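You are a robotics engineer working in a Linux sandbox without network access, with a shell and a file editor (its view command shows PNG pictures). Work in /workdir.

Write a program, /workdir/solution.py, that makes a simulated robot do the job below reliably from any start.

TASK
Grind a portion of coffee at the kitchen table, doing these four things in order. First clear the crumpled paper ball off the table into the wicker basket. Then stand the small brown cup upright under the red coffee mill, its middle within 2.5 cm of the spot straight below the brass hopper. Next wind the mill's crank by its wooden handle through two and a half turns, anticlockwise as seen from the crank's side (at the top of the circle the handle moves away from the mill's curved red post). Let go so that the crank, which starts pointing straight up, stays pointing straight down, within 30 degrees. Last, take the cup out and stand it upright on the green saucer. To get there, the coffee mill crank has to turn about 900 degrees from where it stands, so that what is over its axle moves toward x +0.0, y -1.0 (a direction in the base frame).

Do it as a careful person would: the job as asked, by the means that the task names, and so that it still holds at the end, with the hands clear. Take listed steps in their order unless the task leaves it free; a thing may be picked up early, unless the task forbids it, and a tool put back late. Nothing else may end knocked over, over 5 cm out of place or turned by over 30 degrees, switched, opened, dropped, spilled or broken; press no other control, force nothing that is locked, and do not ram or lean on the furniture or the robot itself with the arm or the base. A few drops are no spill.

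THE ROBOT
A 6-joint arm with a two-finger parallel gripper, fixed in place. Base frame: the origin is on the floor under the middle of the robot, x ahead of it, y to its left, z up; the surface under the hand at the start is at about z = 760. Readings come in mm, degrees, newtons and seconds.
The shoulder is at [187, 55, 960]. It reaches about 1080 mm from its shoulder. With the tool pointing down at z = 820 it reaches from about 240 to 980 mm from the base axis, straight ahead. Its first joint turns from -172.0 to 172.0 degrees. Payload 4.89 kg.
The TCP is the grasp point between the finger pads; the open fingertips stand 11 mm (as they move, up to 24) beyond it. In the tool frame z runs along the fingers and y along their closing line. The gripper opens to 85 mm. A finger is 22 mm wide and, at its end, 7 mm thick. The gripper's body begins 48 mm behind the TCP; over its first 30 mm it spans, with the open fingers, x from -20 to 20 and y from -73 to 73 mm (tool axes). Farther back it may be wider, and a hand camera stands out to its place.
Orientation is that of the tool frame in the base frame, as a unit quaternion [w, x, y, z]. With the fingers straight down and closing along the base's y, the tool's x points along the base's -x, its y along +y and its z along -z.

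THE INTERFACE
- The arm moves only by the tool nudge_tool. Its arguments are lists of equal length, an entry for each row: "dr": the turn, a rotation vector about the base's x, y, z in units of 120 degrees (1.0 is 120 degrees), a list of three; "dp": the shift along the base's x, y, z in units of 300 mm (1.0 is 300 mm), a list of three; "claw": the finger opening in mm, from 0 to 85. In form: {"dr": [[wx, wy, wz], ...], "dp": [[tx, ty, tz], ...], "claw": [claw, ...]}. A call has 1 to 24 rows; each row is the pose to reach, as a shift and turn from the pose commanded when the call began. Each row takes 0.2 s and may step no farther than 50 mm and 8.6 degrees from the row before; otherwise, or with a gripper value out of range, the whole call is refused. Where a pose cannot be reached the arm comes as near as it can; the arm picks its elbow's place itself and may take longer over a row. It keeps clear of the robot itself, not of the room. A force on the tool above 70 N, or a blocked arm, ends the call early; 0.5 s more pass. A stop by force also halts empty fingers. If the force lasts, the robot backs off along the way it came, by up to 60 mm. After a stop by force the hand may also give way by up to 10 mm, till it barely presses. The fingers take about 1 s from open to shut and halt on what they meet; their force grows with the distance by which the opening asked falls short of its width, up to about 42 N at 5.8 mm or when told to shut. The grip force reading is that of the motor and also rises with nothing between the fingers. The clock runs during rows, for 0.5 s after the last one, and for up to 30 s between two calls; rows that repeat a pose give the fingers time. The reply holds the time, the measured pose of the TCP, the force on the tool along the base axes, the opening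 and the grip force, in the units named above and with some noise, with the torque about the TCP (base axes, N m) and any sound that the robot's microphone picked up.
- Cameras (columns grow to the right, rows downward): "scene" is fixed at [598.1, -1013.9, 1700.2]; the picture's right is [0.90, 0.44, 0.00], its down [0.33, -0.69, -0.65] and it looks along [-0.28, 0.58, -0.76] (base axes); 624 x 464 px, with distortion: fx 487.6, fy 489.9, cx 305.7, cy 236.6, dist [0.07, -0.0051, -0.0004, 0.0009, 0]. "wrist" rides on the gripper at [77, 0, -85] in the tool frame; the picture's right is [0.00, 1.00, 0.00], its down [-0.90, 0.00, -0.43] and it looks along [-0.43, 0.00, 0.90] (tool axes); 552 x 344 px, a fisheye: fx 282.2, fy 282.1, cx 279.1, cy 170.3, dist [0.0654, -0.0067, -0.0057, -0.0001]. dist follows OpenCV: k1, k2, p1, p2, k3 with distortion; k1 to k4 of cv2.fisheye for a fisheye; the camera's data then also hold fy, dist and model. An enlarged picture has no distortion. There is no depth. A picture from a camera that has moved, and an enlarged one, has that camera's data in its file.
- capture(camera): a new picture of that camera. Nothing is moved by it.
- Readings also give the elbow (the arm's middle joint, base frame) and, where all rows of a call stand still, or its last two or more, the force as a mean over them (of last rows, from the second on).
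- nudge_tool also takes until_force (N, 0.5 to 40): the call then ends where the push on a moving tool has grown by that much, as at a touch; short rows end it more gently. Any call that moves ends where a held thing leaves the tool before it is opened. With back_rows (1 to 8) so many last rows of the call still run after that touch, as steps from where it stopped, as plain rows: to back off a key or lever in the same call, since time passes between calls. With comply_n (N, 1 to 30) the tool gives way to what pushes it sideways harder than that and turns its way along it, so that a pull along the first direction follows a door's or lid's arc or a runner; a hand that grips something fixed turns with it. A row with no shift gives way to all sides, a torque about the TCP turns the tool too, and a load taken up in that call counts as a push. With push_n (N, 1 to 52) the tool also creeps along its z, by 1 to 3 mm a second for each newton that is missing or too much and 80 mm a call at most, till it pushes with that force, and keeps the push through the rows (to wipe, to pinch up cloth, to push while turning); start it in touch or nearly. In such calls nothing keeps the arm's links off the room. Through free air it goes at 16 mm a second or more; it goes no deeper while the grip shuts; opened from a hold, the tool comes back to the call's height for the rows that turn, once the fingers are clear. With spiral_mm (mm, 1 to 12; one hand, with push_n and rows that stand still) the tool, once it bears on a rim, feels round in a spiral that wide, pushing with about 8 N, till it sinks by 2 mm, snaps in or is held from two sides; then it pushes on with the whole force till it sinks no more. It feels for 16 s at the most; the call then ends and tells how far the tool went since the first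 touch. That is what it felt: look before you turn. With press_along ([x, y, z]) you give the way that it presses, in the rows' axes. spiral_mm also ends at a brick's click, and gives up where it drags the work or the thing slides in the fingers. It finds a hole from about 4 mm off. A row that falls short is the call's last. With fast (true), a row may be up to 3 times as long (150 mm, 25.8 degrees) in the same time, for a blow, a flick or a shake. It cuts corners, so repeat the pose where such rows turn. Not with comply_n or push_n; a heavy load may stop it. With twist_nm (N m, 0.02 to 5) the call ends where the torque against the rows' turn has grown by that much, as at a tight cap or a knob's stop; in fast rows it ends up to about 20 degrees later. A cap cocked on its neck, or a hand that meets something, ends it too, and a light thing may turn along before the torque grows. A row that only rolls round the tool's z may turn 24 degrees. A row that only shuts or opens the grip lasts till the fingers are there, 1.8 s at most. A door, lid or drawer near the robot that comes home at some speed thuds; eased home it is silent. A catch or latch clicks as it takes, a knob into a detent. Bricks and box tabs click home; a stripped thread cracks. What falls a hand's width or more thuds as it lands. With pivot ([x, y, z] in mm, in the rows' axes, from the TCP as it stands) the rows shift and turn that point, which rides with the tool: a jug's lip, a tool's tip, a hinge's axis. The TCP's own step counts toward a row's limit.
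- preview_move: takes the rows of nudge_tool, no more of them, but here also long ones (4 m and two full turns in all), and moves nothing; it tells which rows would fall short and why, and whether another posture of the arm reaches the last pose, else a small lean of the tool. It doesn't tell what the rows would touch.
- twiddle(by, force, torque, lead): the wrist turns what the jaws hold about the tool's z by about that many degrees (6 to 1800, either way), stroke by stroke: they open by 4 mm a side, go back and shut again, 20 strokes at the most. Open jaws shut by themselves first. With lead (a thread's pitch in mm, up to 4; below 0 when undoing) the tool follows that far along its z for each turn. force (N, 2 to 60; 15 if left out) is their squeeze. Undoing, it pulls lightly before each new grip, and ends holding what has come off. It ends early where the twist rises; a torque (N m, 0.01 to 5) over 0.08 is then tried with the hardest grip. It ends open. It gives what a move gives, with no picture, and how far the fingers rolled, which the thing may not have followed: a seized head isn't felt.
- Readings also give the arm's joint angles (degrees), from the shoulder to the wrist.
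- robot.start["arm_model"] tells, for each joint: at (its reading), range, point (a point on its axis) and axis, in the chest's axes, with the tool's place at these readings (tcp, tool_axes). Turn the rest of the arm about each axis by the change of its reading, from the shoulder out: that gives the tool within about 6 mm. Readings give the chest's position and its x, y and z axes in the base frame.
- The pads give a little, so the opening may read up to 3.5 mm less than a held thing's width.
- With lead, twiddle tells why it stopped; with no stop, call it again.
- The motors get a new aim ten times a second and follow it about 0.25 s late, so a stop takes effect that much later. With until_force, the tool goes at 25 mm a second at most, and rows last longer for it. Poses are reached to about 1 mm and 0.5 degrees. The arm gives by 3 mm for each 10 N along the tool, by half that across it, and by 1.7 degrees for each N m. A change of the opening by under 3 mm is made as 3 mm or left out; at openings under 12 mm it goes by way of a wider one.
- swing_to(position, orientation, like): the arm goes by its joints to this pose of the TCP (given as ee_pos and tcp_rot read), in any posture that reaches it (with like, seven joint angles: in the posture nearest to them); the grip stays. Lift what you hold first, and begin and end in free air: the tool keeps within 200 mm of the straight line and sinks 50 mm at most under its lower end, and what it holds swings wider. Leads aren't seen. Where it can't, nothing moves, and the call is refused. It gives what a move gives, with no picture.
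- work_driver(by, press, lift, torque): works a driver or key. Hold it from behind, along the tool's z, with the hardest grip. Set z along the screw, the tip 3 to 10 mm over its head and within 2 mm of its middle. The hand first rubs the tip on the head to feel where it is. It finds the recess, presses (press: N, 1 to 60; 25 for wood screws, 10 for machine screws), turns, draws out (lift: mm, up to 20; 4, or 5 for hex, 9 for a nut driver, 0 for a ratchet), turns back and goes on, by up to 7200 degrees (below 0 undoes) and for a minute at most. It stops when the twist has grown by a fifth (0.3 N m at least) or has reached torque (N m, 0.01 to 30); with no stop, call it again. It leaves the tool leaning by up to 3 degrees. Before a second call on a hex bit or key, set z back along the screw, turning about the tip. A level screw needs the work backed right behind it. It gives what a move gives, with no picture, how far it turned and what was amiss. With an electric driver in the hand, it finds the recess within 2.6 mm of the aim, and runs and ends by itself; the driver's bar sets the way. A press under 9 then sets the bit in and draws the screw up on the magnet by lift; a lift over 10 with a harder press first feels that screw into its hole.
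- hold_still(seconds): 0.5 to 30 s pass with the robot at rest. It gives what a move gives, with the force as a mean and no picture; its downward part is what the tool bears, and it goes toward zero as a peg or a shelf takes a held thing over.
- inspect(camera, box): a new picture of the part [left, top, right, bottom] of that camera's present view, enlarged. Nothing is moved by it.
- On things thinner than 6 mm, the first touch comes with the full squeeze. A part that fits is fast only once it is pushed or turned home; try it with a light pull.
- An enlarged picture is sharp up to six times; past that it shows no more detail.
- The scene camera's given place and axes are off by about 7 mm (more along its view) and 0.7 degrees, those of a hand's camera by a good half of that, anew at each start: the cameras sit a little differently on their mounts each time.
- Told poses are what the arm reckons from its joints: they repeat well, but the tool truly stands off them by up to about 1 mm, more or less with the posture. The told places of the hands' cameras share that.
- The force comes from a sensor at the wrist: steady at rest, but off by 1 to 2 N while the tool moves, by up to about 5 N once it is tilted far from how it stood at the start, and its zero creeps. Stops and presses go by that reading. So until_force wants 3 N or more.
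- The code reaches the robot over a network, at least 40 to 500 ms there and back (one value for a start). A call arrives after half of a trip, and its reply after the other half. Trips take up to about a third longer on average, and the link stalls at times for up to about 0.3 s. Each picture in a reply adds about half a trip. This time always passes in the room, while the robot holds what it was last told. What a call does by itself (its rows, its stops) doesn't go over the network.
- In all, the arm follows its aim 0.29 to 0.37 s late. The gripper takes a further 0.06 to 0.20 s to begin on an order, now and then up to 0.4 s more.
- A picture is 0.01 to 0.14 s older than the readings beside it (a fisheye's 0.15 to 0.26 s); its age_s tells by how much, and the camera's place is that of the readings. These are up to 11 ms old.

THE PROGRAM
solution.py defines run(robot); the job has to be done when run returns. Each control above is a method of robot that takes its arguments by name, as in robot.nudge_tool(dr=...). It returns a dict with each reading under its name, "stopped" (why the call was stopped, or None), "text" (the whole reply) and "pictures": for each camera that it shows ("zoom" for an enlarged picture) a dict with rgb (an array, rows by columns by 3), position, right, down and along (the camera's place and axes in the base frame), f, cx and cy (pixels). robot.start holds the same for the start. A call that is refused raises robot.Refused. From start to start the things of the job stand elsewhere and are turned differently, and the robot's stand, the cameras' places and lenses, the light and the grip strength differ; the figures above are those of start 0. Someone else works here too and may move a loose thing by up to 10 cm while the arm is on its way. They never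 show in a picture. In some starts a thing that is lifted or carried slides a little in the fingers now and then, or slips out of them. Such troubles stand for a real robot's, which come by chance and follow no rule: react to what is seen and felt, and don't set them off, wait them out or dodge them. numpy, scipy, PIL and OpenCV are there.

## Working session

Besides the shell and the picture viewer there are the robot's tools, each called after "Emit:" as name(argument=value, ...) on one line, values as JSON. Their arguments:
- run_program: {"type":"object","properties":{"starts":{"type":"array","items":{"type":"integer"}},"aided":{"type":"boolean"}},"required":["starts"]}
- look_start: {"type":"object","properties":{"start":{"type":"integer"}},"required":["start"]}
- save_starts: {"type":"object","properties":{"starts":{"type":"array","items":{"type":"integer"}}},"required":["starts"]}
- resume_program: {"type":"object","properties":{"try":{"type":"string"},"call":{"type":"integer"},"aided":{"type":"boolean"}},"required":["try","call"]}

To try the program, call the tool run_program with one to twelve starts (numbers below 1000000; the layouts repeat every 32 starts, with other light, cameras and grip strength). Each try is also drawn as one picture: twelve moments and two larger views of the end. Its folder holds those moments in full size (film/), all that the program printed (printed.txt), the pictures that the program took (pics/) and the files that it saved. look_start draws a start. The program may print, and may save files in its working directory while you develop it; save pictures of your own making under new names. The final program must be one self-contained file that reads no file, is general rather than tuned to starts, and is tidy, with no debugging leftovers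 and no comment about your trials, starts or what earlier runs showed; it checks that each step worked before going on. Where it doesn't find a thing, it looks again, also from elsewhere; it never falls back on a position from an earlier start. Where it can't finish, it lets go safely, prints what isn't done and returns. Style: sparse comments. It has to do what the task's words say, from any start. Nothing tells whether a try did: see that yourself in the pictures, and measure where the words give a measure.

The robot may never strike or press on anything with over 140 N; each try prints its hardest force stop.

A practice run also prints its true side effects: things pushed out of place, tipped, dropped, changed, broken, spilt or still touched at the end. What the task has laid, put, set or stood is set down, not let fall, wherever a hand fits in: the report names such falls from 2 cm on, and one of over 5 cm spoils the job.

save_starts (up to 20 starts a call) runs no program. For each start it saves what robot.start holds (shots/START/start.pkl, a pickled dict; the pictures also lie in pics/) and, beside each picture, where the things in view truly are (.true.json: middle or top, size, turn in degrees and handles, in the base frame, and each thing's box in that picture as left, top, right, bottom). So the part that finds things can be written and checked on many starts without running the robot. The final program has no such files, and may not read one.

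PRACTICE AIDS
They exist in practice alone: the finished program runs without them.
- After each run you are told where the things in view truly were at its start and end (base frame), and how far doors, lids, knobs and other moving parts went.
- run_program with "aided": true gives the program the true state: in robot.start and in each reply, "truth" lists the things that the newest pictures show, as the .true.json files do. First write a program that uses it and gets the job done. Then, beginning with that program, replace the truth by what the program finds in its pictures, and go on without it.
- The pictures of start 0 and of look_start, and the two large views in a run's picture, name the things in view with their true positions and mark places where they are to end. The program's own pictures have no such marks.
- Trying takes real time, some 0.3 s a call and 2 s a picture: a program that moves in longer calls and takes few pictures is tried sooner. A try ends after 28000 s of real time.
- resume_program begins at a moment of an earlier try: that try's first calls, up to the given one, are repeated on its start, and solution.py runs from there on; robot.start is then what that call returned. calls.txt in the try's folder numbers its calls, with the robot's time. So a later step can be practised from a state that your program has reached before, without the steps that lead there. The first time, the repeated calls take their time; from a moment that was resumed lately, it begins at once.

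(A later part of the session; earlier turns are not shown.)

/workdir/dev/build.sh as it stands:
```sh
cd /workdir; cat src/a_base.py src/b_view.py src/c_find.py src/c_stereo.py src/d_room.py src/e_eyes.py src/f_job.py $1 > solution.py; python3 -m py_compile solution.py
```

Emit:
run_program(starts=[3,1,6,7,10,16,23,25], aided=true)

```text
start 3: the program ran to its end; ended at 478 s after 276 calls; force stops 0; side effects: none; picture: runs/034_start3/film.png
truly, at the start (base frame, mm): paper ball middle [616.0, -555.0, 778.0], turned 117.0 degrees; wicker basket middle [322.0, -398.0, 812.0], turned 134.0 degrees; coffee cup middle [527.0, -306.0, 789.0], turned -60.0 degrees; spot under the coffee mill top [576.0, -194.0, 760.0], turned 45.0 degrees; coffee mill crank middle [633.0, -138.0, 963.0], turned to 0.0 degrees (shut 0.0, open 360.0); glass saucer middle [778.0, -212.0, 771.0], turned 45.0 degrees; nutcracker lever middle [735.0, 14.0, 950.0], turned to 0.0 degrees (shut 0.0, open 76.0)
truly, at the end (base frame, mm): paper ball middle [315.0, -401.0, 792.0], turned -143.0 degrees; wicker basket middle [322.0, -398.0, 812.0], turned 133.0 degrees; coffee cup middle [781.0, -216.0, 796.0], turned -38.0 degrees; spot under the coffee mill top [576.0, -194.0, 760.0], turned 45.0 degrees; coffee mill crank middle [632.0, -137.0, 867.0], turned to 901.9 degrees (shut 0.0, open 360.0); glass saucer middle [778.0, -212.0, 771.0], turned 45.0 degrees; nutcracker lever middle [735.0, 14.0, 950.0], turned to 0.0 degrees (shut 0.0, open 76.0)
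truly, parts that move: coffee mill crank turns from 0 (shut) to 360 (open) degrees: 0 at the start, 0 to 901.9 on the way, 901.9 at the end; nutcracker lever turns from 0 (shut) to 76 (open) degrees: 0 at the start, 0 to 0 on the way, 0 at the end; pastry press lever turns from 0 (shut) to 76 (open) degrees: 0 at the start, 0 to 0 on the way, 0 at the end
  89.0 trouble: the ball has moved
 123.9 trouble: slipped
 155.4 still basket False at [-329.   39.    0.] err [-6.3 -1.3  0. ] yaw -134 tilt 0 shot 29 !!
 189.5 trouble: the cup has moved
 214.9 trouble: slipped
 459.2 still saucer False at [ 131. -153.    0.] err [-1.6  2.   0. ] yaw -45 tilt 0 shot 49 !!

start 1: the program ran to its end; ended at 563 s after 316 calls; force stops 0; side effects: none; picture: runs/034_start1/film.png
truly, at the start (base frame, mm): paper ball middle [511.0, 595.0, 778.0], turned 44.0 degrees; wicker basket middle [455.0, 299.0, 812.0], turned 138.0 degrees; coffee cup middle [211.0, 465.0, 789.0], turned -53.0 degrees; spot under the coffee mill top [230.0, 612.0, 760.0], turned 135.0 degrees; coffee mill crank middle [173.0, 668.0, 963.0], turned to 0.0 degrees (shut 0.0, open 360.0); glass saucer middle [247.0, 813.0, 771.0], turned 135.0 degrees; kitchen roll middle [700.0, 191.0, 880.0], turned 135.0 degrees
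truly, at the end (base frame, mm): paper ball middle [500.0, 298.0, 784.0], turned 96.0 degrees; wicker basket middle [455.0, 299.0, 812.0], turned 138.0 degrees; coffee cup middle [256.0, 809.0, 796.0], turned -28.0 degrees; spot under the coffee mill top [230.0, 612.0, 760.0], turned 135.0 degrees; coffee mill crank middle [173.0, 667.0, 867.0], turned to 900.8 degrees (shut 0.0, open 360.0); glass saucer middle [247.0, 813.0, 771.0], turned 135.0 degrees; kitchen roll middle [700.0, 191.0, 880.0], turned 135.0 degrees
truly, parts that move: coffee mill crank turns from 0 (shut) to 360 (open) degrees: 0 at the start, 0 to 900.8 on the way, 900.8 at the end; nutcracker lever turns from 0 (shut) to 76 (open) degrees: 0 at the start, 0 to 0 on the way, 0 at the end; pastry press lever turns from 0 (shut) to 76 (open) degrees: 0 at the start, 0 to 0 on the way, 0 at the end
 121.9 trouble: the ball has moved
 157.0 trouble: slipped
 190.2 still basket False at [-373.   76.    0.] err [-14.3  -5.    0. ] yaw -138 tilt 0 BIG shot 35 !!
 194.7 still basket False at [-382.   62.    0.] err [ 1.7 -1.   0. ] yaw -138 tilt 0 shot 36 !!
 228.3 trouble: the cup has moved
 258.8 trouble: slipped
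 542.3 still saucer False at [ 130. -154.    0.] err [1.8 0.1 0. ] yaw -135 tilt 0 shot 56 !!

start 6: the program ran to its end; ended at 555 s after 280 calls; force stops 0; side effects: none; picture: runs/034_start6/film.png
truly, at the start (base frame, mm): paper ball middle [589.0, 500.0, 778.0], turned -63.0 degrees; wicker basket middle [441.0, 201.0, 812.0], turned -137.0 degrees; coffee cup middle [376.0, 504.0, 789.0], turned -149.0 degrees; spot under the coffee mill top [265.0, 506.0, 760.0], turned 135.0 degrees; coffee mill crank middle [209.0, 562.0, 963.0], turned to 0.0 degrees (shut 0.0, open 360.0); glass saucer middle [283.0, 707.0, 771.0], turned 135.0 degrees; nutcracker lever middle [57.0, 665.0, 950.0], turned to 0.0 degrees (shut 0.0, open 76.0)
truly, at the end (base frame, mm): paper ball middle [452.0, 213.0, 780.0], turned 95.0 degrees; wicker basket middle [441.0, 201.0, 812.0], turned -137.0 degrees; coffee cup middle [275.0, 701.0, 796.0], turned -140.0 degrees; spot under the coffee mill top [265.0, 506.0, 760.0], turned 135.0 degrees; coffee mill crank middle [207.0, 561.0, 867.0], turned to 901.9 degrees (shut 0.0, open 360.0); glass saucer middle [283.0, 707.0, 771.0], turned 135.0 degrees; nutcracker lever middle [57.0, 665.0, 950.0], turned to 0.0 degrees (shut 0.0, open 76.0)
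truly, parts that move: coffee mill crank turns from 0 (shut) to 360 (open) degrees: 0 at the start, -0.1 to 901.9 on the way, 901.9 at the end; nutcracker lever turns from 0 (shut) to 76 (open) degrees: 0 at the start, 0 to 0 on the way, 0 at the end; pastry press lever turns from 0 (shut) to 76 (open) degrees: 0 at the start, 0 to 0 on the way, 0 at the end
  99.8 trouble: the ball has moved
 142.2 trouble: slipped
 183.1 still basket False at [-330.   84.    0.] err [-2.7 10.9  0. ] yaw 137 tilt 0 BIG shot 29 !!
 187.8 still basket False at [-345.   92.    0.] err [ 1.3 -5.1  0. ] yaw 137 tilt 0 shot 30 !!
 228.3 trouble: the cup has moved
 262.9 trouble: slipped
 530.8 still saucer False at [ 130. -155.    0.] err [-0.9 -0.5  0. ] yaw -135 tilt 0 shot 50 !!

start 7: the program ran to its end; ended at 562 s after 279 calls; force stops 0; side effects: none; picture: runs/034_start7/film.png
truly, at the start (base frame, mm): paper ball middle [487.0, 541.0, 778.0], turned -33.0 degrees; wicker basket middle [412.0, 246.0, 812.0], turned 53.0 degrees; coffee cup middle [312.0, 538.0, 789.0], turned 154.0 degrees; spot under the coffee mill top [194.0, 576.0, 760.0], turned 135.0 degrees; coffee mill crank middle [138.0, 633.0, 963.0], turned to 0.0 degrees (shut 0.0, open 360.0); glass saucer middle [212.0, 778.0, 771.0], turned 135.0 degrees; kitchen roll middle [665.0, 156.0, 880.0], turned 135.0 degrees; glass plate middle [660.0, 436.0, 770.0], turned 135.0 degrees
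truly, at the end (base frame, mm): paper ball middle [397.0, 245.0, 784.0], turned 10.0 degrees; wicker basket middle [412.0, 246.0, 812.0], turned 53.0 degrees; coffee cup middle [202.0, 779.0, 796.0], turned 172.0 degrees; spot under the coffee mill top [194.0, 576.0, 760.0], turned 135.0 degrees; coffee mill crank middle [137.0, 631.0, 867.0], turned to 902.3 degrees (shut 0.0, open 360.0); glass saucer middle [212.0, 778.0, 771.0], turned 135.0 degrees; kitchen roll middle [665.0, 156.0, 880.0], turned 135.0 degrees; glass plate middle [660.0, 436.0, 770.0], turned 135.0 degrees
truly, parts that move: coffee mill crank turns from 0 (shut) to 360 (open) degrees: 0 at the start, 0 to 902.3 on the way, 902.3 at the end; nutcracker lever turns from 0 (shut) to 76 (open) degrees: 0 at the start, 0 to 0 on the way, 0 at the end; pastry press lever turns from 0 (shut) to 76 (open) degrees: 0 at the start, 0 to 0 on the way, 0 at the end
 108.5 trouble: the ball has moved
 150.8 trouble: slipped
 186.6 still basket False at [-382.   82.    0.] err [-5.4  3.1  0. ] yaw -53 tilt 0 shot 29 !!
 224.0 trouble: the cup has moved
 257.6 trouble: slipped
 538.5 still saucer False at [ 130. -154.    0.] err [-0.5 -0.4  0. ] yaw -135 tilt 0 shot 49 !!

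start 10: the program ran to its end; ended at 524 s after 299 calls; force stops 0; side effects: none; picture: runs/034_start10/film.png
truly, at the start (base frame, mm): paper ball middle [678.0, 628.0, 778.0], turned 41.0 degrees; wicker basket middle [511.0, 274.0, 812.0], turned -52.0 degrees; coffee cup middle [425.0, 547.0, 789.0], turned -88.0 degrees; spot under the coffee mill top [301.0, 612.0, 760.0], turned 135.0 degrees; coffee mill crank middle [244.0, 668.0, 963.0], turned to 0.0 degrees (shut 0.0, open 360.0); glass saucer middle [318.0, 813.0, 771.0], turned 135.0 degrees
truly, at the end (base frame, mm): paper ball middle [501.0, 295.0, 784.0], turned 67.0 degrees; wicker basket middle [511.0, 274.0, 812.0], turned -52.0 degrees; coffee cup middle [312.0, 807.0, 796.0], turned -132.0 degrees; spot under the coffee mill top [301.0, 612.0, 760.0], turned 135.0 degrees; coffee mill crank middle [243.0, 667.0, 867.0], turned to 902.0 degrees (shut 0.0, open 360.0); glass saucer middle [318.0, 813.0, 771.0], turned 135.0 degrees
truly, parts that move: coffee mill crank turns from 0 (shut) to 360 (open) degrees: 0 at the start, -0.1 to 902 on the way, 902 at the end; nutcracker lever turns from 0 (shut) to 76 (open) degrees: 0 at the start, 0 to 0 on the way, 0 at the end; pastry press lever turns from 0 (shut) to 76 (open) degrees: 0 at the start, 0 to 0 on the way, 0 at the end; flip turns from 0 (shut) to 125 (open) degrees: -0 at the start, -0 to -0 on the way, -0 at the end
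  93.6 trouble: the ball has moved
 127.7 trouble: slipped
 165.0 still basket False at [-383.   86.    0.] err [-0.4  5.9  0. ] yaw 52 tilt 0 shot 30 !!
 198.8 trouble: the cup has moved
 228.9 trouble: slipped
 503.9 still saucer False at [ 130. -156.    0.] err [1.2 1.  0. ] yaw -135 tilt 0 shot 50 !!

start 16: the program ran to its end; ended at 660 s after 342 calls; force stops 0; side effects: none; picture: runs/034_start16/film.png
truly, at the start (base frame, mm): paper ball middle [735.0, 157.0, 778.0], turned -168.0 degrees; wicker basket middle [371.0, 34.0, 812.0], turned 10.0 degrees; coffee cup middle [365.0, 262.0, 789.0], turned -20.0 degrees; spot under the coffee mill top [445.0, 370.0, 760.0], turned 90.0 degrees; coffee mill crank middle [445.0, 450.0, 963.0], turned to 0.0 degrees (shut 0.0, open 360.0); glass saucer middle [600.0, 500.0, 771.0], turned 90.0 degrees; nutcracker lever middle [410.0, 630.0, 950.0], turned to 0.0 degrees (shut 0.0, open 76.0)
truly, at the end (base frame, mm): paper ball middle [398.0, 81.0, 780.0], turned 137.0 degrees; wicker basket middle [371.0, 34.0, 812.0], turned 10.0 degrees; coffee cup middle [605.0, 492.0, 796.0], turned -54.0 degrees; spot under the coffee mill top [445.0, 370.0, 760.0], turned 90.0 degrees; coffee mill crank middle [444.0, 450.0, 867.0], turned to 901.3 degrees (shut 0.0, open 360.0); glass saucer middle [600.0, 500.0, 771.0], turned 90.0 degrees; nutcracker lever middle [410.0, 630.0, 950.0], turned to 0.0 degrees (shut 0.0, open 76.0)
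truly, parts that move: coffee mill crank turns from 0 (shut) to 360 (open) degrees: 0 at the start, 0 to 901.3 on the way, 901.3 at the end; nutcracker lever turns from 0 (shut) to 76 (open) degrees: 0 at the start, 0 to 0 on the way, 0 at the end; pastry press lever turns from 0 (shut) to 76 (open) degrees: 0 at the start, 0 to 0 on the way, 0 at the end
 101.0 trouble: the ball has moved
 142.5 trouble: slipped
 174.7 trouble: no free way
 338.4 trouble: the cup has moved
 371.5 trouble: slipped
 638.3 still saucer False at [ 129. -154.    0.] err [-0.8 -0.4  0. ] yaw -90 tilt 0 shot 70 !!

start 23: the program ran to its end; ended at 638 s after 299 calls; force stops 0; side effects: none; picture: runs/034_start23/film.png
truly, at the start (base frame, mm): paper ball middle [576.0, 596.0, 778.0], turned -49.0 degrees; wicker basket middle [472.0, 274.0, 812.0], turned -143.0 degrees; coffee cup middle [388.0, 537.0, 789.0], turned -26.0 degrees; spot under the coffee mill top [265.0, 576.0, 760.0], turned 135.0 degrees; coffee mill crank middle [209.0, 633.0, 963.0], turned to 0.0 degrees (shut 0.0, open 360.0); glass saucer middle [283.0, 778.0, 771.0], turned 135.0 degrees; nutcracker lever middle [57.0, 735.0, 950.0], turned to 0.0 degrees (shut 0.0, open 76.0); pastry press lever middle [-130.0, 888.0, 943.0], turned to 0.0 degrees (shut 0.0, open 76.0)
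truly, at the end (base frame, mm): paper ball middle [472.0, 280.0, 792.0], turned -38.0 degrees; wicker basket middle [472.0, 274.0, 812.0], turned -143.0 degrees; coffee cup middle [291.0, 778.0, 796.0], turned -1.0 degrees; spot under the coffee mill top [265.0, 576.0, 760.0], turned 135.0 degrees; coffee mill crank middle [208.0, 632.0, 867.0], turned to 901.8 degrees (shut 0.0, open 360.0); glass saucer middle [283.0, 778.0, 771.0], turned 135.0 degrees; nutcracker lever middle [57.0, 735.0, 950.0], turned to 0.0 degrees (shut 0.0, open 76.0); pastry press lever middle [-130.0, 888.0, 943.0], turned to 0.0 degrees (shut 0.0, open 76.0)
truly, parts that move: coffee mill crank turns from 0 (shut) to 360 (open) degrees: 0 at the start, 0 to 901.8 on the way, 901.8 at the end; nutcracker lever turns from 0 (shut) to 76 (open) degrees: 0 at the start, 0 to 0 on the way, 0 at the end; pastry press lever turns from 0 (shut) to 76 (open) degrees: 0 at the start, 0 to 0 on the way, 0 at the end
 114.2 trouble: the ball has moved
 159.4 trouble: slipped
 200.1 still basket False at [-358.   69.    0.] err [-2.9  1.   0. ] yaw 143 tilt 0 shot 30 !!
 239.8 trouble: the cup has moved
 274.6 trouble: slipped
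 569.1 trouble: stopped in row 13: the held thing left the tool; the commanded pose is now the measured one

start 25: the program ran to its end; ended at 625 s after 282 calls; force stops 0; side effects: none; picture: runs/034_start25/film.png
truly, at the start (base frame, mm): paper ball middle [782.0, 40.0, 778.0], turned -178.0 degrees; wicker basket middle [477.0, -15.0, 812.0], turned -17.0 degrees; coffee cup middle [447.0, 178.0, 789.0], turned -17.0 degrees; spot under the coffee mill top [545.0, 270.0, 760.0], turned 90.0 degrees; coffee mill crank middle [545.0, 350.0, 963.0], turned to 0.0 degrees (shut 0.0, open 360.0); glass saucer middle [700.0, 400.0, 771.0], turned 90.0 degrees
truly, at the end (base frame, mm): paper ball middle [477.0, 0.0, 784.0], turned 124.0 degrees; wicker basket middle [477.0, -15.0, 812.0], turned -17.0 degrees; coffee cup middle [705.0, 393.0, 796.0], turned -47.0 degrees; spot under the coffee mill top [545.0, 270.0, 760.0], turned 90.0 degrees; coffee mill crank middle [542.0, 350.0, 867.0], turned to 903.1 degrees (shut 0.0, open 360.0); glass saucer middle [700.0, 400.0, 771.0], turned 90.0 degrees
truly, parts that move: coffee mill crank turns from 0 (shut) to 360 (open) degrees: 0 at the start, 0 to 903.1 on the way, 903.1 at the end; nutcracker lever turns from 0 (shut) to 76 (open) degrees: 0 at the start, 0 to 0 on the way, 0 at the end; pastry press lever turns from 0 (shut) to 76 (open) degrees: 0 at the start, 0 to 0 on the way, 0 at the end
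 116.6 trouble: the ball has moved
 164.2 trouble: slipped
 209.6 still basket False at [-279.   71.    0.] err [-4.5  6.8  0. ] yaw 17 tilt 0 shot 30 !!
 253.9 trouble: the cup has moved
 306.3 trouble: slipped
 600.4 still saucer False at [ 129. -154.    0.] err [-2. -0.  0.] yaw -90 tilt 0 shot 51 !!
```

```bash
cd /workdir; pkill -f mem.log; sh dev/build.sh dev/tail_log.py; wc -l src/*.py; ls runs | tail -20; cat runs/034_start23/log.txt | tail -60
```

```text
  236 src/a_base.py
   97 src/b_view.py
  173 src/c_find.py
  101 src/c_stereo.py
  128 src/d_room.py
  230 src/e_eyes.py
  354 src/f_job.py
 1319 total
032_start146
032_start147
032_start148
032_start149
032_start150
032_start151
033_start0
033_start1
033_start2
033_start3
033_start4
033_start5
034_start1
034_start10
034_start16
034_start23
034_start25
034_start3
034_start6
034_start7
 284.6 look cup True at [-73. -40.   0.] err [1.9 0.2 0. ] yaw -9 tilt 0 shot 39
 289.2       fit {'cup': np.float64(1.0)} 
 289.2       fit {'cup': np.float64(0.96)} 
 289.2 confirm cup at [-73. -40.   0.] err [1.8 0.2 0. ] yaw -9 tilt 0 shot 40
 297.3   take cup az 208 tilt 53.0 delta 0 width 58.8
 304.2   set down dz -0.1 az 220 width 58.8
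 311.5       fit {'cup': np.float64(0.83)} 
 311.5       match cup 1 score 1.11
 311.5       fit {'cup': np.float64(0.83)} 
 311.5 look cup True at [-1. -1.  0.] err [3.5 0.3 0. ] yaw -10 tilt 0 shot 41
 486.1       crank 186.0 lead 0.22 believed 900.0 true 901.8
 492.2       crank 185.0 lead 0.20 believed 900.0 true 901.8
 497.1       fit {'saucer': np.float64(1.0)} 
 497.1 look saucer True at [ 130. -156.    0.] err [0.2 0.4 0. ] yaw -135 tilt 0 shot 44
 503.9       fit {'cup': np.float64(0.78)} 
 503.9       match cup 1 score 1.24
 503.9       fit {'cup': np.float64(0.77)} 
 503.9 look cup True at [-1.  1.  0.] err [ 1.8 -1.   0. ] yaw -10 tilt 0 shot 45
 515.6       fit {'cup': np.float64(0.97)} 
 515.6       fit {'cup': np.float64(0.88)} 
 515.6 confirm cup at [-1.  1.  0.] err [ 1.6 -0.7  0. ] yaw -10 tilt 0 shot 46
 523.8   take cup az 220 tilt 53.0 delta 0 width 59.2
 530.8   set down dz -0.2 az 208 width 58.8
 540.6       fit {'saucer': np.float64(1.0)} 
 540.6 look saucer True at [ 130. -155.    0.] err [-0.4  0.2  0. ] yaw -135 tilt 0 shot 47
 546.2       fit {'cup': np.float64(1.0)} 
 546.2 look cup True at [-101.  -40.    0.] err [2.1 0.2 0. ] yaw -10 tilt 0 shot 48
 553.5       fit {'cup': np.float64(0.85)} 
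 553.5       match cup 1 score 1.07
 553.5       fit {'cup': np.float64(0.83)} 
 553.5       fit {'cup': np.float64(0.92)} 
 553.5 confirm cup at [-101.  -40.    0.] err [2.1 0.2 0. ] yaw -10 tilt 0 shot 49
 561.7   take cup az 226 tilt 12.0 delta 18 width 64.0
 564.2 shake saucer [-3. 38.  0.]
 569.1 trouble: stopped in row 13: the held thing left the tool; the commanded pose is now the measured one
 579.3       fit {'saucer': np.float64(0.22)} 
 579.3       match saucer 1 score 0.90
 579.3       fit {'saucer': np.float64(1.0)} 
 583.3       fit {'saucer': np.float64(1.0)} 
 583.3 look saucer True at [ 130. -155.    0.] err [-0.3  0.2  0. ] yaw -135 tilt 0 shot 51
 587.6       fit {'cup': np.float64(0.07)} 
 587.6       match cup 1 score 1.10
 587.6       fit {'cup': np.float64(1.0)} 
 587.6       cup yaw lead 0.17
 587.6 look cup True at [ 29. -92.   0.] err [1.9 0.2 0. ] yaw 6 tilt 0 shot 52
 599.0       fit {'cup': np.float64(0.77)} 
 599.0       match cup 1 score 0.99
 599.0       fit {'cup': np.float64(0.77)} 
 599.0       fit {'cup': np.float64(0.9)} 
 599.0 confirm cup at [ 29. -93.   0.] err [2.  0.2 0. ] yaw 6 tilt 0 shot 53
 607.1   take cup az 266 tilt 12.0 delta 36 width 63.6
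 614.8       fit {'saucer': np.float64(1.0)} 
 614.8 still saucer True at [ 130. -155.    0.] err [-0.3  0.2  0. ] yaw -135 tilt 0 shot 54 
 617.9   set down dz -0.8 az 266 width 63.6
 624.8       fit {'saucer': np.float64(1.0)} 
 624.8 look saucer True at [ 130. -155.    0.] err [-0.3 -0.   0. ] yaw -135 tilt 0 shot 55
 628.5       fit {'cup': np.float64(1.0)} 
 628.5 look cup True at [ 131. -155.    8.] err [2.4 0.7 1. ] yaw 6 tilt 0 shot 56
 628.5 All four steps are done.
 637.3 t 637.3 calls 300
```

```bash
cd /workdir; cat src/f_job.py
```

```text
# ---------------------------------------------------------------- the job

def cup_grasp(foot, azimuth, tilt):
    behind, height = np.interp(tilt, [0, 53], [0, 13]), np.interp(tilt, [0, 53], [44, 39])
    return posed(foot + behind * heading(azimuth) + height * UP, azimuth, tilt)


def handle_room(offset, tilt):
    """Roughly the mm between fingers and cup handle, for a hand turned by offset from the handle."""
    toward = np.interp(tilt, [0, 15, 30, 53], [55, 45, 32, 24])
    return np.maximum(toward - np.abs(wrap(offset)), 55 - np.abs(wrap(offset - 180)))


def carried(grasp, points):
    """Points of a held thing as spheres of no size in the tool frame."""
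    return np.pad((points - grasp[:3]) @ tool_axes(grasp), ((0, 0), (0, 1)))


class Job:
    STEEP, FLAT = (0, 12, 25), (53,)
    AROUND = np.arange(0, 360, 6.0)
    BACK, ABOVE, LIFT, ENOUGH = 62.0, 135.0, 16.0, 16.0
    TRIES = 8

    def __init__(self, robot):
        self.arm = Arm(robot.start)
        self.hand = Hand(robot, self.arm)
        self.room = Room(self.arm)
        self.eyes = Eyes(robot, self.hand, self.room, self.travel)
        self.things = self.room.things
        self.holding, self.load, self.staged, self.home = None, None, 0, self.hand.pose

    # ---- moving about

    def travel(self, goal):
        if self.holding:
            stops, room = self.room.low_route(self.hand.pose, goal, self.hand.width, (self.holding,), self.load)
        else:
            stops, room = self.room.route(self.hand.pose, goal, self.hand.claw)
        if room < 2:
            raise Blocked('no free way')
        self.hand.move(stops, **({'step': 16, 'swing': 5} if self.holding else {}))

    def stance_room(self, poses, ignore):
        """Clearance at poses and on the way in to them."""
        way = np.stack([raised(poses, back) for back in (0, self.BACK / 2, self.BACK)])
        return np.minimum(self.room.clearance(way, OPEN, ignore).min(0), self.room.AMPLE)

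    def take(self, name, grasp, widths):
        self.hand.move([grasp], step=5, until_force=8)
        width = self.hand.grip(widths[0] - 8)
        if not widths[0] < width < widths[1]:
            raise Trouble(f'the {name} is not in the grip')
        self.holding = name
        self.hand.grip(width - 7)

    @contextmanager
    def carrying(self, name, grasp, widths, load):
        """Pick a thing up, bring it back if the carry fails, and note where the hand has left it."""
        self.travel(raised(grasp, self.BACK))
        grasp = shifted(grasp, self.eyes.confirm(name))
        self.take(name, grasp, widths)
        self.load = load
        try:
            yield
        except Trouble:
            if self.hand.holds():
                with suppress(Trouble):
                    self.travel(shifted(grasp, self.LIFT * UP))
            raise
        finally:
            thing, now = self.things[name], self.hand.pose
            foot = now[:3] + turn(UP, now[3] - grasp[3]) @ (thing.foot - grasp[:3])
            self.things[name] = Thing(self.eyes.resting(name, foot), thing.yaw + now[3] - grasp[3])

    def bring_over(self, holder, plan_drop, height):
        """Carry the load to above the planned drop, and anew if the holder is seen to have moved."""
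        for _ in range(self.TRIES):
            drop = plan_drop()
            self.travel(shifted(drop, height * UP))
            if self.eyes.still_there(holder, self.load):
                return drop
        raise Trouble(f'the {holder} keeps moving')

    def set_down(self, rest):
        """Lower what is held until it touches near the height given, or twice at another."""
        down, touched = self.hand.pose.copy(), np.inf
        down[2] = rest - 6
        while True:
            stopped = self.hand.follow([down], step=3 if self.hand.pose[2] < rest + 25 else 5, until_force=4)
            if stopped and 'as much as was asked' not in stopped:
                raise Trouble(stopped)
            if not stopped or self.hand.pose[2] < rest + 2 or self.hand.pose[2] > touched - 1.5:
                return
            touched = self.hand.pose[2]

    def let_go(self, opening, way_out):
        self.hand.grip(opening)
        self.holding = None
        self.hand.move([way_out], step=14)

    def recover(self):
        """Set down whatever is still held and draw the hand back."""
        if self.holding and self.hand.holds():
            down = self.hand.pose.copy()
            down[2] = TABLE + 26
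            self.hand.follow([down], step=5, until_force=4)
        self.hand.grip(min(OPEN, self.hand.width + 30))
        self.holding = None
        ways = np.array([backed(self.hand.pose, self.BACK), shifted(self.hand.pose, self.BACK * UP), self.hand.pose])
        room = self.room.clearance(ways, self.hand.claw, ('cup', 'ball', 'crank'))
        self.hand.follow([ways[np.argmax(np.minimum(room, self.room.TIGHT))]], step=10, until_force=15)
        self.hand.grip(OPEN)

    # ---- the ball

    def ball_in_basket(self):
        return gap(self.eyes.look('basket').foot, self.eyes.look('ball').foot) < BASKET_RADIUS - 35

    def basket_drop(self, opening):
        """The pose that sets the ball on the basket's floor or, if the hand doesn't fit, as near to it as it does."""
        floor = self.things['basket'].foot + (BASKET_FLOOR + 26) * UP
        shifts = np.vstack([ring(0, 0, 1), ring(12, 0, 6), ring(28, 0, 8), ring(42, 0, 10)])[:, None, None, None]
        leans = np.meshgrid(self.AROUND[::2], (0, 9, 18, 28), (0, -12, 12))
        lowest = self.arm.untwisted(posed(floor + shifts, *leans)).reshape(-1, 6)
        way = np.stack([shifted(lowest, height * UP) for height in (self.ABOVE, 95, 60, 32, 14, 0)])
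        rooms = np.minimum.accumulate(self.room.clearance(way, opening, ('ball',)))
        for drops, room in zip(way[:0:-1], rooms[:0:-1]):
            if room.max() > 2:
                break
        effort = np.abs(drops[:, 3:] - [self.hand.pose[3], 0, 0]) @ [0.02, 0.2, 0.3] + gap(drops, floor) ** 2 / 200
        return choose(drops, room, 2, np.minimum(room, 22) - effort)

    def move_ball(self):
        ball = self.things['ball']
        azimuths, tilts = np.meshgrid(self.AROUND, (0, 12, 25, 35))
        grasps = self.arm.untwisted(posed(ball.foot + 24 * UP, azimuths, tilts)).reshape(-1, 6)
        room = self.stance_room(grasps, ('ball',))
        grasp = choose(grasps, room, 4, room - 0.3 * grasps[:, 4] - 0.02 * np.abs(grasps[:, 3] - self.hand.pose[3]))
        load = carried(grasp, ball.foot + np.vstack([ring(33, 4, 8), ring(33, 34, 8)]))
        with self.carrying('ball', grasp, (12, 72), load):
            self.hand.move([shifted(self.hand.pose, 40 * UP)], step=12)
            opening = min(OPEN, self.hand.width + 16)
            drop = self.bring_over('basket', lambda: self.basket_drop(opening), self.ABOVE)
            self.set_down(drop[2] - 2)
        self.let_go(opening, shifted(drop, self.ABOVE * UP))
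        self.hand.grip(OPEN)

    # ---- the cup

    def stances(self, foot, tilt):
        """Grasps all round a cup at foot, counted from its handle, and their clearances."""
        poses = self.arm.untwisted(cup_grasp(foot[..., None, :], self.things['cup'].yaw + self.AROUND, tilt))
        return poses, self.stance_room(poses, ('cup',))

    def cup_load(self, tilt):
        outline = np.vstack([ring(25, 0, 8), ring(45, 22, 8), ring(45, 55, 8)])
        return carried(cup_grasp(np.zeros(3), 0.0, tilt), outline)

    def straight_room(self, grasps, drops, tilt):
        way = shifted(np.linspace(grasps, drops, 9), self.LIFT * UP)
        return self.room.clearance(way, 62, ('cup', 'saucer'), self.cup_load(tilt)).min(0)

    def best_carry(self, options):
        """Of (room at the ends, preference, grasp, drop), the one with most room all the way, and that room."""
        best = -1e3, None, None
        for room, _, grasp, drop in sorted(options, key=lambda option: -min(option[0], self.ENOUGH) - option[1])[:4]:
            start, goal = shifted(grasp, self.LIFT * UP), shifted(drop, self.LIFT * UP)
            if min(room, self.ENOUGH) > best[0]:
                stops, between = self.room.low_route(start, goal, 62, ('cup',), self.cup_load(grasp[4]))
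                rise = max(stop[2] for stop in stops) - max(start[2], goal[2])
                room = min(room, between + 3, self.ENOUGH) - max(0, rise - 25) / 5
                best = max(best, (room, grasp, drop), key=lambda option: option[0])
        return best

    def direct_carry(self, goal, tilts):
        options = []
        for tilt in tilts:
            grasps, grasp_room = self.stances(self.things['cup'].foot, tilt)
            grasp_room = np.minimum(grasp_room, handle_room(self.AROUND, tilt))
            drops, drop_room = self.stances(goal, tilt)
            drops, drop_room = drops[drop_room > 0], drop_room[drop_room > 0]
            for i in np.flatnonzero(grasp_room > 0) if len(drops) else ():
                between = np.minimum(self.straight_room(grasps[i], drops, tilt), self.ENOUGH)
                liking = 0.2 * (drop_room + grasp_room[i]) + 0.3 * between - 0.01 * np.abs(drops[:, 3] - grasps[i, 3])
                j = np.argmax(np.minimum(drop_room, self.ENOUGH) + liking)
                if tilt < 45 or abs(drops[j, 3] - grasps[i, 3]) < 70:
                    options.append((min(grasp_room[i], drop_room[j]), liking[j], grasps[i], drops[j]))
        return self.best_carry(options)

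    def staging_carry(self, goal, tilts):
        """A carry to a free place from where a new grasp takes the cup straight to the goal."""
        cup, mill = self.things['cup'], self.things['mill']
        places = mill.world(np.mgrid[-200:101:20, -140:81:20, 0:1].reshape(3, -1).T.astype(float))
        places = places[self.room.distance(places + 15 * UP, ('cup',)) > 60]
        ready = np.full((len(places), len(self.AROUND)), -1e3)
        for tilt in tilts:
            drops, drop_room = self.stances(goal, tilt)
            for j in np.flatnonzero(drop_room > min(drop_room.max(), self.ENOUGH) - 3)[::1 if tilt > 45 else 2]:
                grasps = cup_grasp(places, drops[j, 3], tilt)
                room = np.minimum(self.stance_room(grasps, ('cup',)), self.straight_room(grasps, drops[j], tilt) + 3)
                fit = handle_room(self.AROUND[j] - self.AROUND, tilt) - 6
                ready = np.maximum(ready, np.minimum(np.minimum(room, drop_room[j])[:, None], fit))
        useful = ready.max(1) > ready.max() - 8
        places, ready = places[useful], ready[useful]
        options = []
        for tilt in self.STEEP + self.FLAT:
            grasps, grasp_room = self.stances(cup.foot, tilt)
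            grasp_room = np.minimum(grasp_room, handle_room(self.AROUND, tilt))
            if grasp_room.max() < 0:
                continue
            drops, drop_room = self.stances(places, tilt)
            for i in np.flatnonzero(grasp_room > min(grasp_room.max() - 3, self.ENOUGH)):
                rooms = np.broadcast_arrays(grasp_room[i], drop_room, np.roll(ready, i, 1))
                room = np.min(rooms, 0).ravel()
                liking = (0.2 * np.sum(rooms, 0) - 0.01 * np.abs(drops[..., 3] - grasps[i, 3]) - 0.06 * tilt
                          - 0.005 * (gap(places, cup.foot) + gap(places, goal))[:, None]).ravel()
                top = np.argsort(-np.minimum(room, self.ENOUGH) - liking)[:40:2]
                ends = drops.reshape(-1, 6)[top]
                between = np.minimum(self.straight_room(grasps[i], ends, tilt), self.ENOUGH)
                k = np.argmax(np.minimum(room[top], self.ENOUGH) + liking[top] + 0.3 * between)
                options.append((room[top[k]], liking[top[k]] + 0.3 * between[k], grasps[i], ends[k]))
        return self.best_carry(options)

    def plan_carry(self, goal, tilts):
        """Grasp and drop for a carry to the goal or, where that is too cramped, to a place on the way."""
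        best, staged, self.staged = self.direct_carry(goal, tilts), self.staged, 0
        if best[0] < (self.ENOUGH - 4, 6, 1)[min(staged, 2)]:
            staging = self.staging_carry(goal, tilts)
            if staging[0] > best[0] + 3:
                best, self.staged = staging, staged + 1
        if best[0] < 1:
            raise Blocked('no way to carry the cup')
        return best[1:]

    def saucer_drop(self, planned):
        drops, room = self.stances(self.things['saucer'].foot + SAUCER_FLOOR * UP, planned[4])
        return choose(drops, room, 2, np.minimum(room, self.ENOUGH) - 0.05 * np.abs(drops[:, 3] - planned[3]))

    def move_cup(self, target, tilts):
        """Carry the cup onto the target, or else to where it can be grasped for that."""
        goal = self.things[target].foot + (SAUCER_FLOOR if target == 'saucer' else 0) * UP
        grasp, drop = self.plan_carry(goal, tilts)
        with self.carrying('cup', grasp, (50, 69), self.cup_load(grasp[4])):
            self.hand.move([shifted(self.hand.pose, self.LIFT * UP)], step=5)
            if target == 'saucer' and not self.staged:
                drop = self.bring_over('saucer', lambda: self.saucer_drop(drop), self.LIFT + 10)
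            else:
                self.travel(shifted(drop, self.LIFT * UP))
            self.set_down(drop[2])
        self.let_go(OPEN, raised(self.hand.pose, self.BACK))

    def cup_under_mill(self):
        return gap(self.eyes.look('cup').foot, self.things['mill'].foot) < 9

    def cup_on_saucer(self):
        return gap(self.eyes.look('saucer').foot, self.eyes.look('cup').foot) < 16

    # ---- the crank

    def crank_grasp(self, angle, side):
        mill = self.things['mill']
        return backed(self.arm.untwisted(posed(mill.world(crank_handle(angle, 114.0)), mill.yaw, 0.0, side)), 7)

    def plan_stroke(self, angle, left):
        """Poses that swing hand and crank together, as far as there is room."""
        sides = np.arange(-54.0, 45.0, 3)[:, None]
        for span in (75, 60, 45, 30, 20):
            span = left if left < span + 10 else span
            swing = np.linspace(0, span + 2.5, int(span / 6) + 2)
            strokes = self.crank_grasp(angle + swing, sides + swing)
            visited = np.concatenate([strokes, backed(strokes[:, [0, -1]], 50)], 1)
            room = self.room.clearance(visited, 42, ('crank',)).min(1)
            best = np.argmax(np.minimum(room, 20) - 0.1 * np.abs(sides[:, 0] + span / 2))
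            if room[best] > (16 if span > 40 else 12):
                break
        if room[best] < 4:
            raise Blocked('no room to wind the crank')
        return strokes[best], span

    def wind(self):
        self.hand.grip(42)
        at_handle = False
        while self.room.crank < WINDING - 1:
            stroke, span = self.plan_stroke(self.room.crank, WINDING - self.room.crank)
            if at_handle:
                swing = np.linspace(self.hand.pose[5], stroke[0, 5], int(abs(self.hand.pose[5] - stroke[0, 5]) / 7) + 2)
                self.hand.move([*backed(self.crank_grasp(self.room.crank, swing), 12), stroke[0]])
            else:
                self.travel(backed(stroke[0], 50))
                self.hand.move([stroke[0]], step=5, until_force=8)
            at_handle = True
            if not 17 < self.hand.grip(12) < 26:
                raise Trouble('the handle is not in the grip')
            try:
                self.hand.move(stroke[1:])
            finally:
                self.room.crank += max(0, self.hand.pose[5] - stroke[0, 5] - 2.5)
            self.hand.grip(42)
        self.hand.move([backed(self.hand.pose, 50)], step=14)
        self.hand.grip(OPEN)

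    def crank_wound(self):
        if self.room.crank > 0:
            self.eyes.read_crank()
        return self.room.crank > WINDING - 15

    # ---- all of it

    def achieve(self, done, act):
        """Act until the check holds; returns the last trouble if it never does."""
        trouble, remap, losses = 'it did not hold', False, 0
        for attempt in range(self.TRIES + 1):
            try:
                if remap and self.room.clutter:
                    self.eyes.survey(())
                remap = False
                if done():
                    return None
                if attempt < self.TRIES:
                    act()
            except Trouble as error:
                trouble, remap = str(error), isinstance(error, Blocked)
                print('trouble:', trouble)
                self.recover()
                losses += isinstance(error, Lost)
                if losses == 2:
                    break
        return trouble

    def withdraw(self):
        try:
            self.travel(self.home)
        except Trouble as error:
            print(f'The arm stays where it is ({error}).')


def run(robot):
    job = Job(robot)
    steps = [('find the things', lambda: job.room.clutter, job.eyes.survey),
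             ('clear the paper ball into the basket', job.ball_in_basket, job.move_ball),
             ('stand the cup under the mill', job.cup_under_mill, lambda: job.move_cup('mill', job.FLAT)),
             ('wind the crank', job.crank_wound, job.wind),
             ('stand the cup on the saucer', job.cup_on_saucer, lambda: job.move_cup('saucer', job.STEEP))]
    for i, (_, done, act) in enumerate(steps):
        trouble = job.achieve(done, act)
        if trouble:
            print(f'Stopped ({trouble}). Not done: ' + '; '.join(step[0] for step in steps[i:]))
            break
    else:
        print('All four steps are done.')
    job.withdraw()
```

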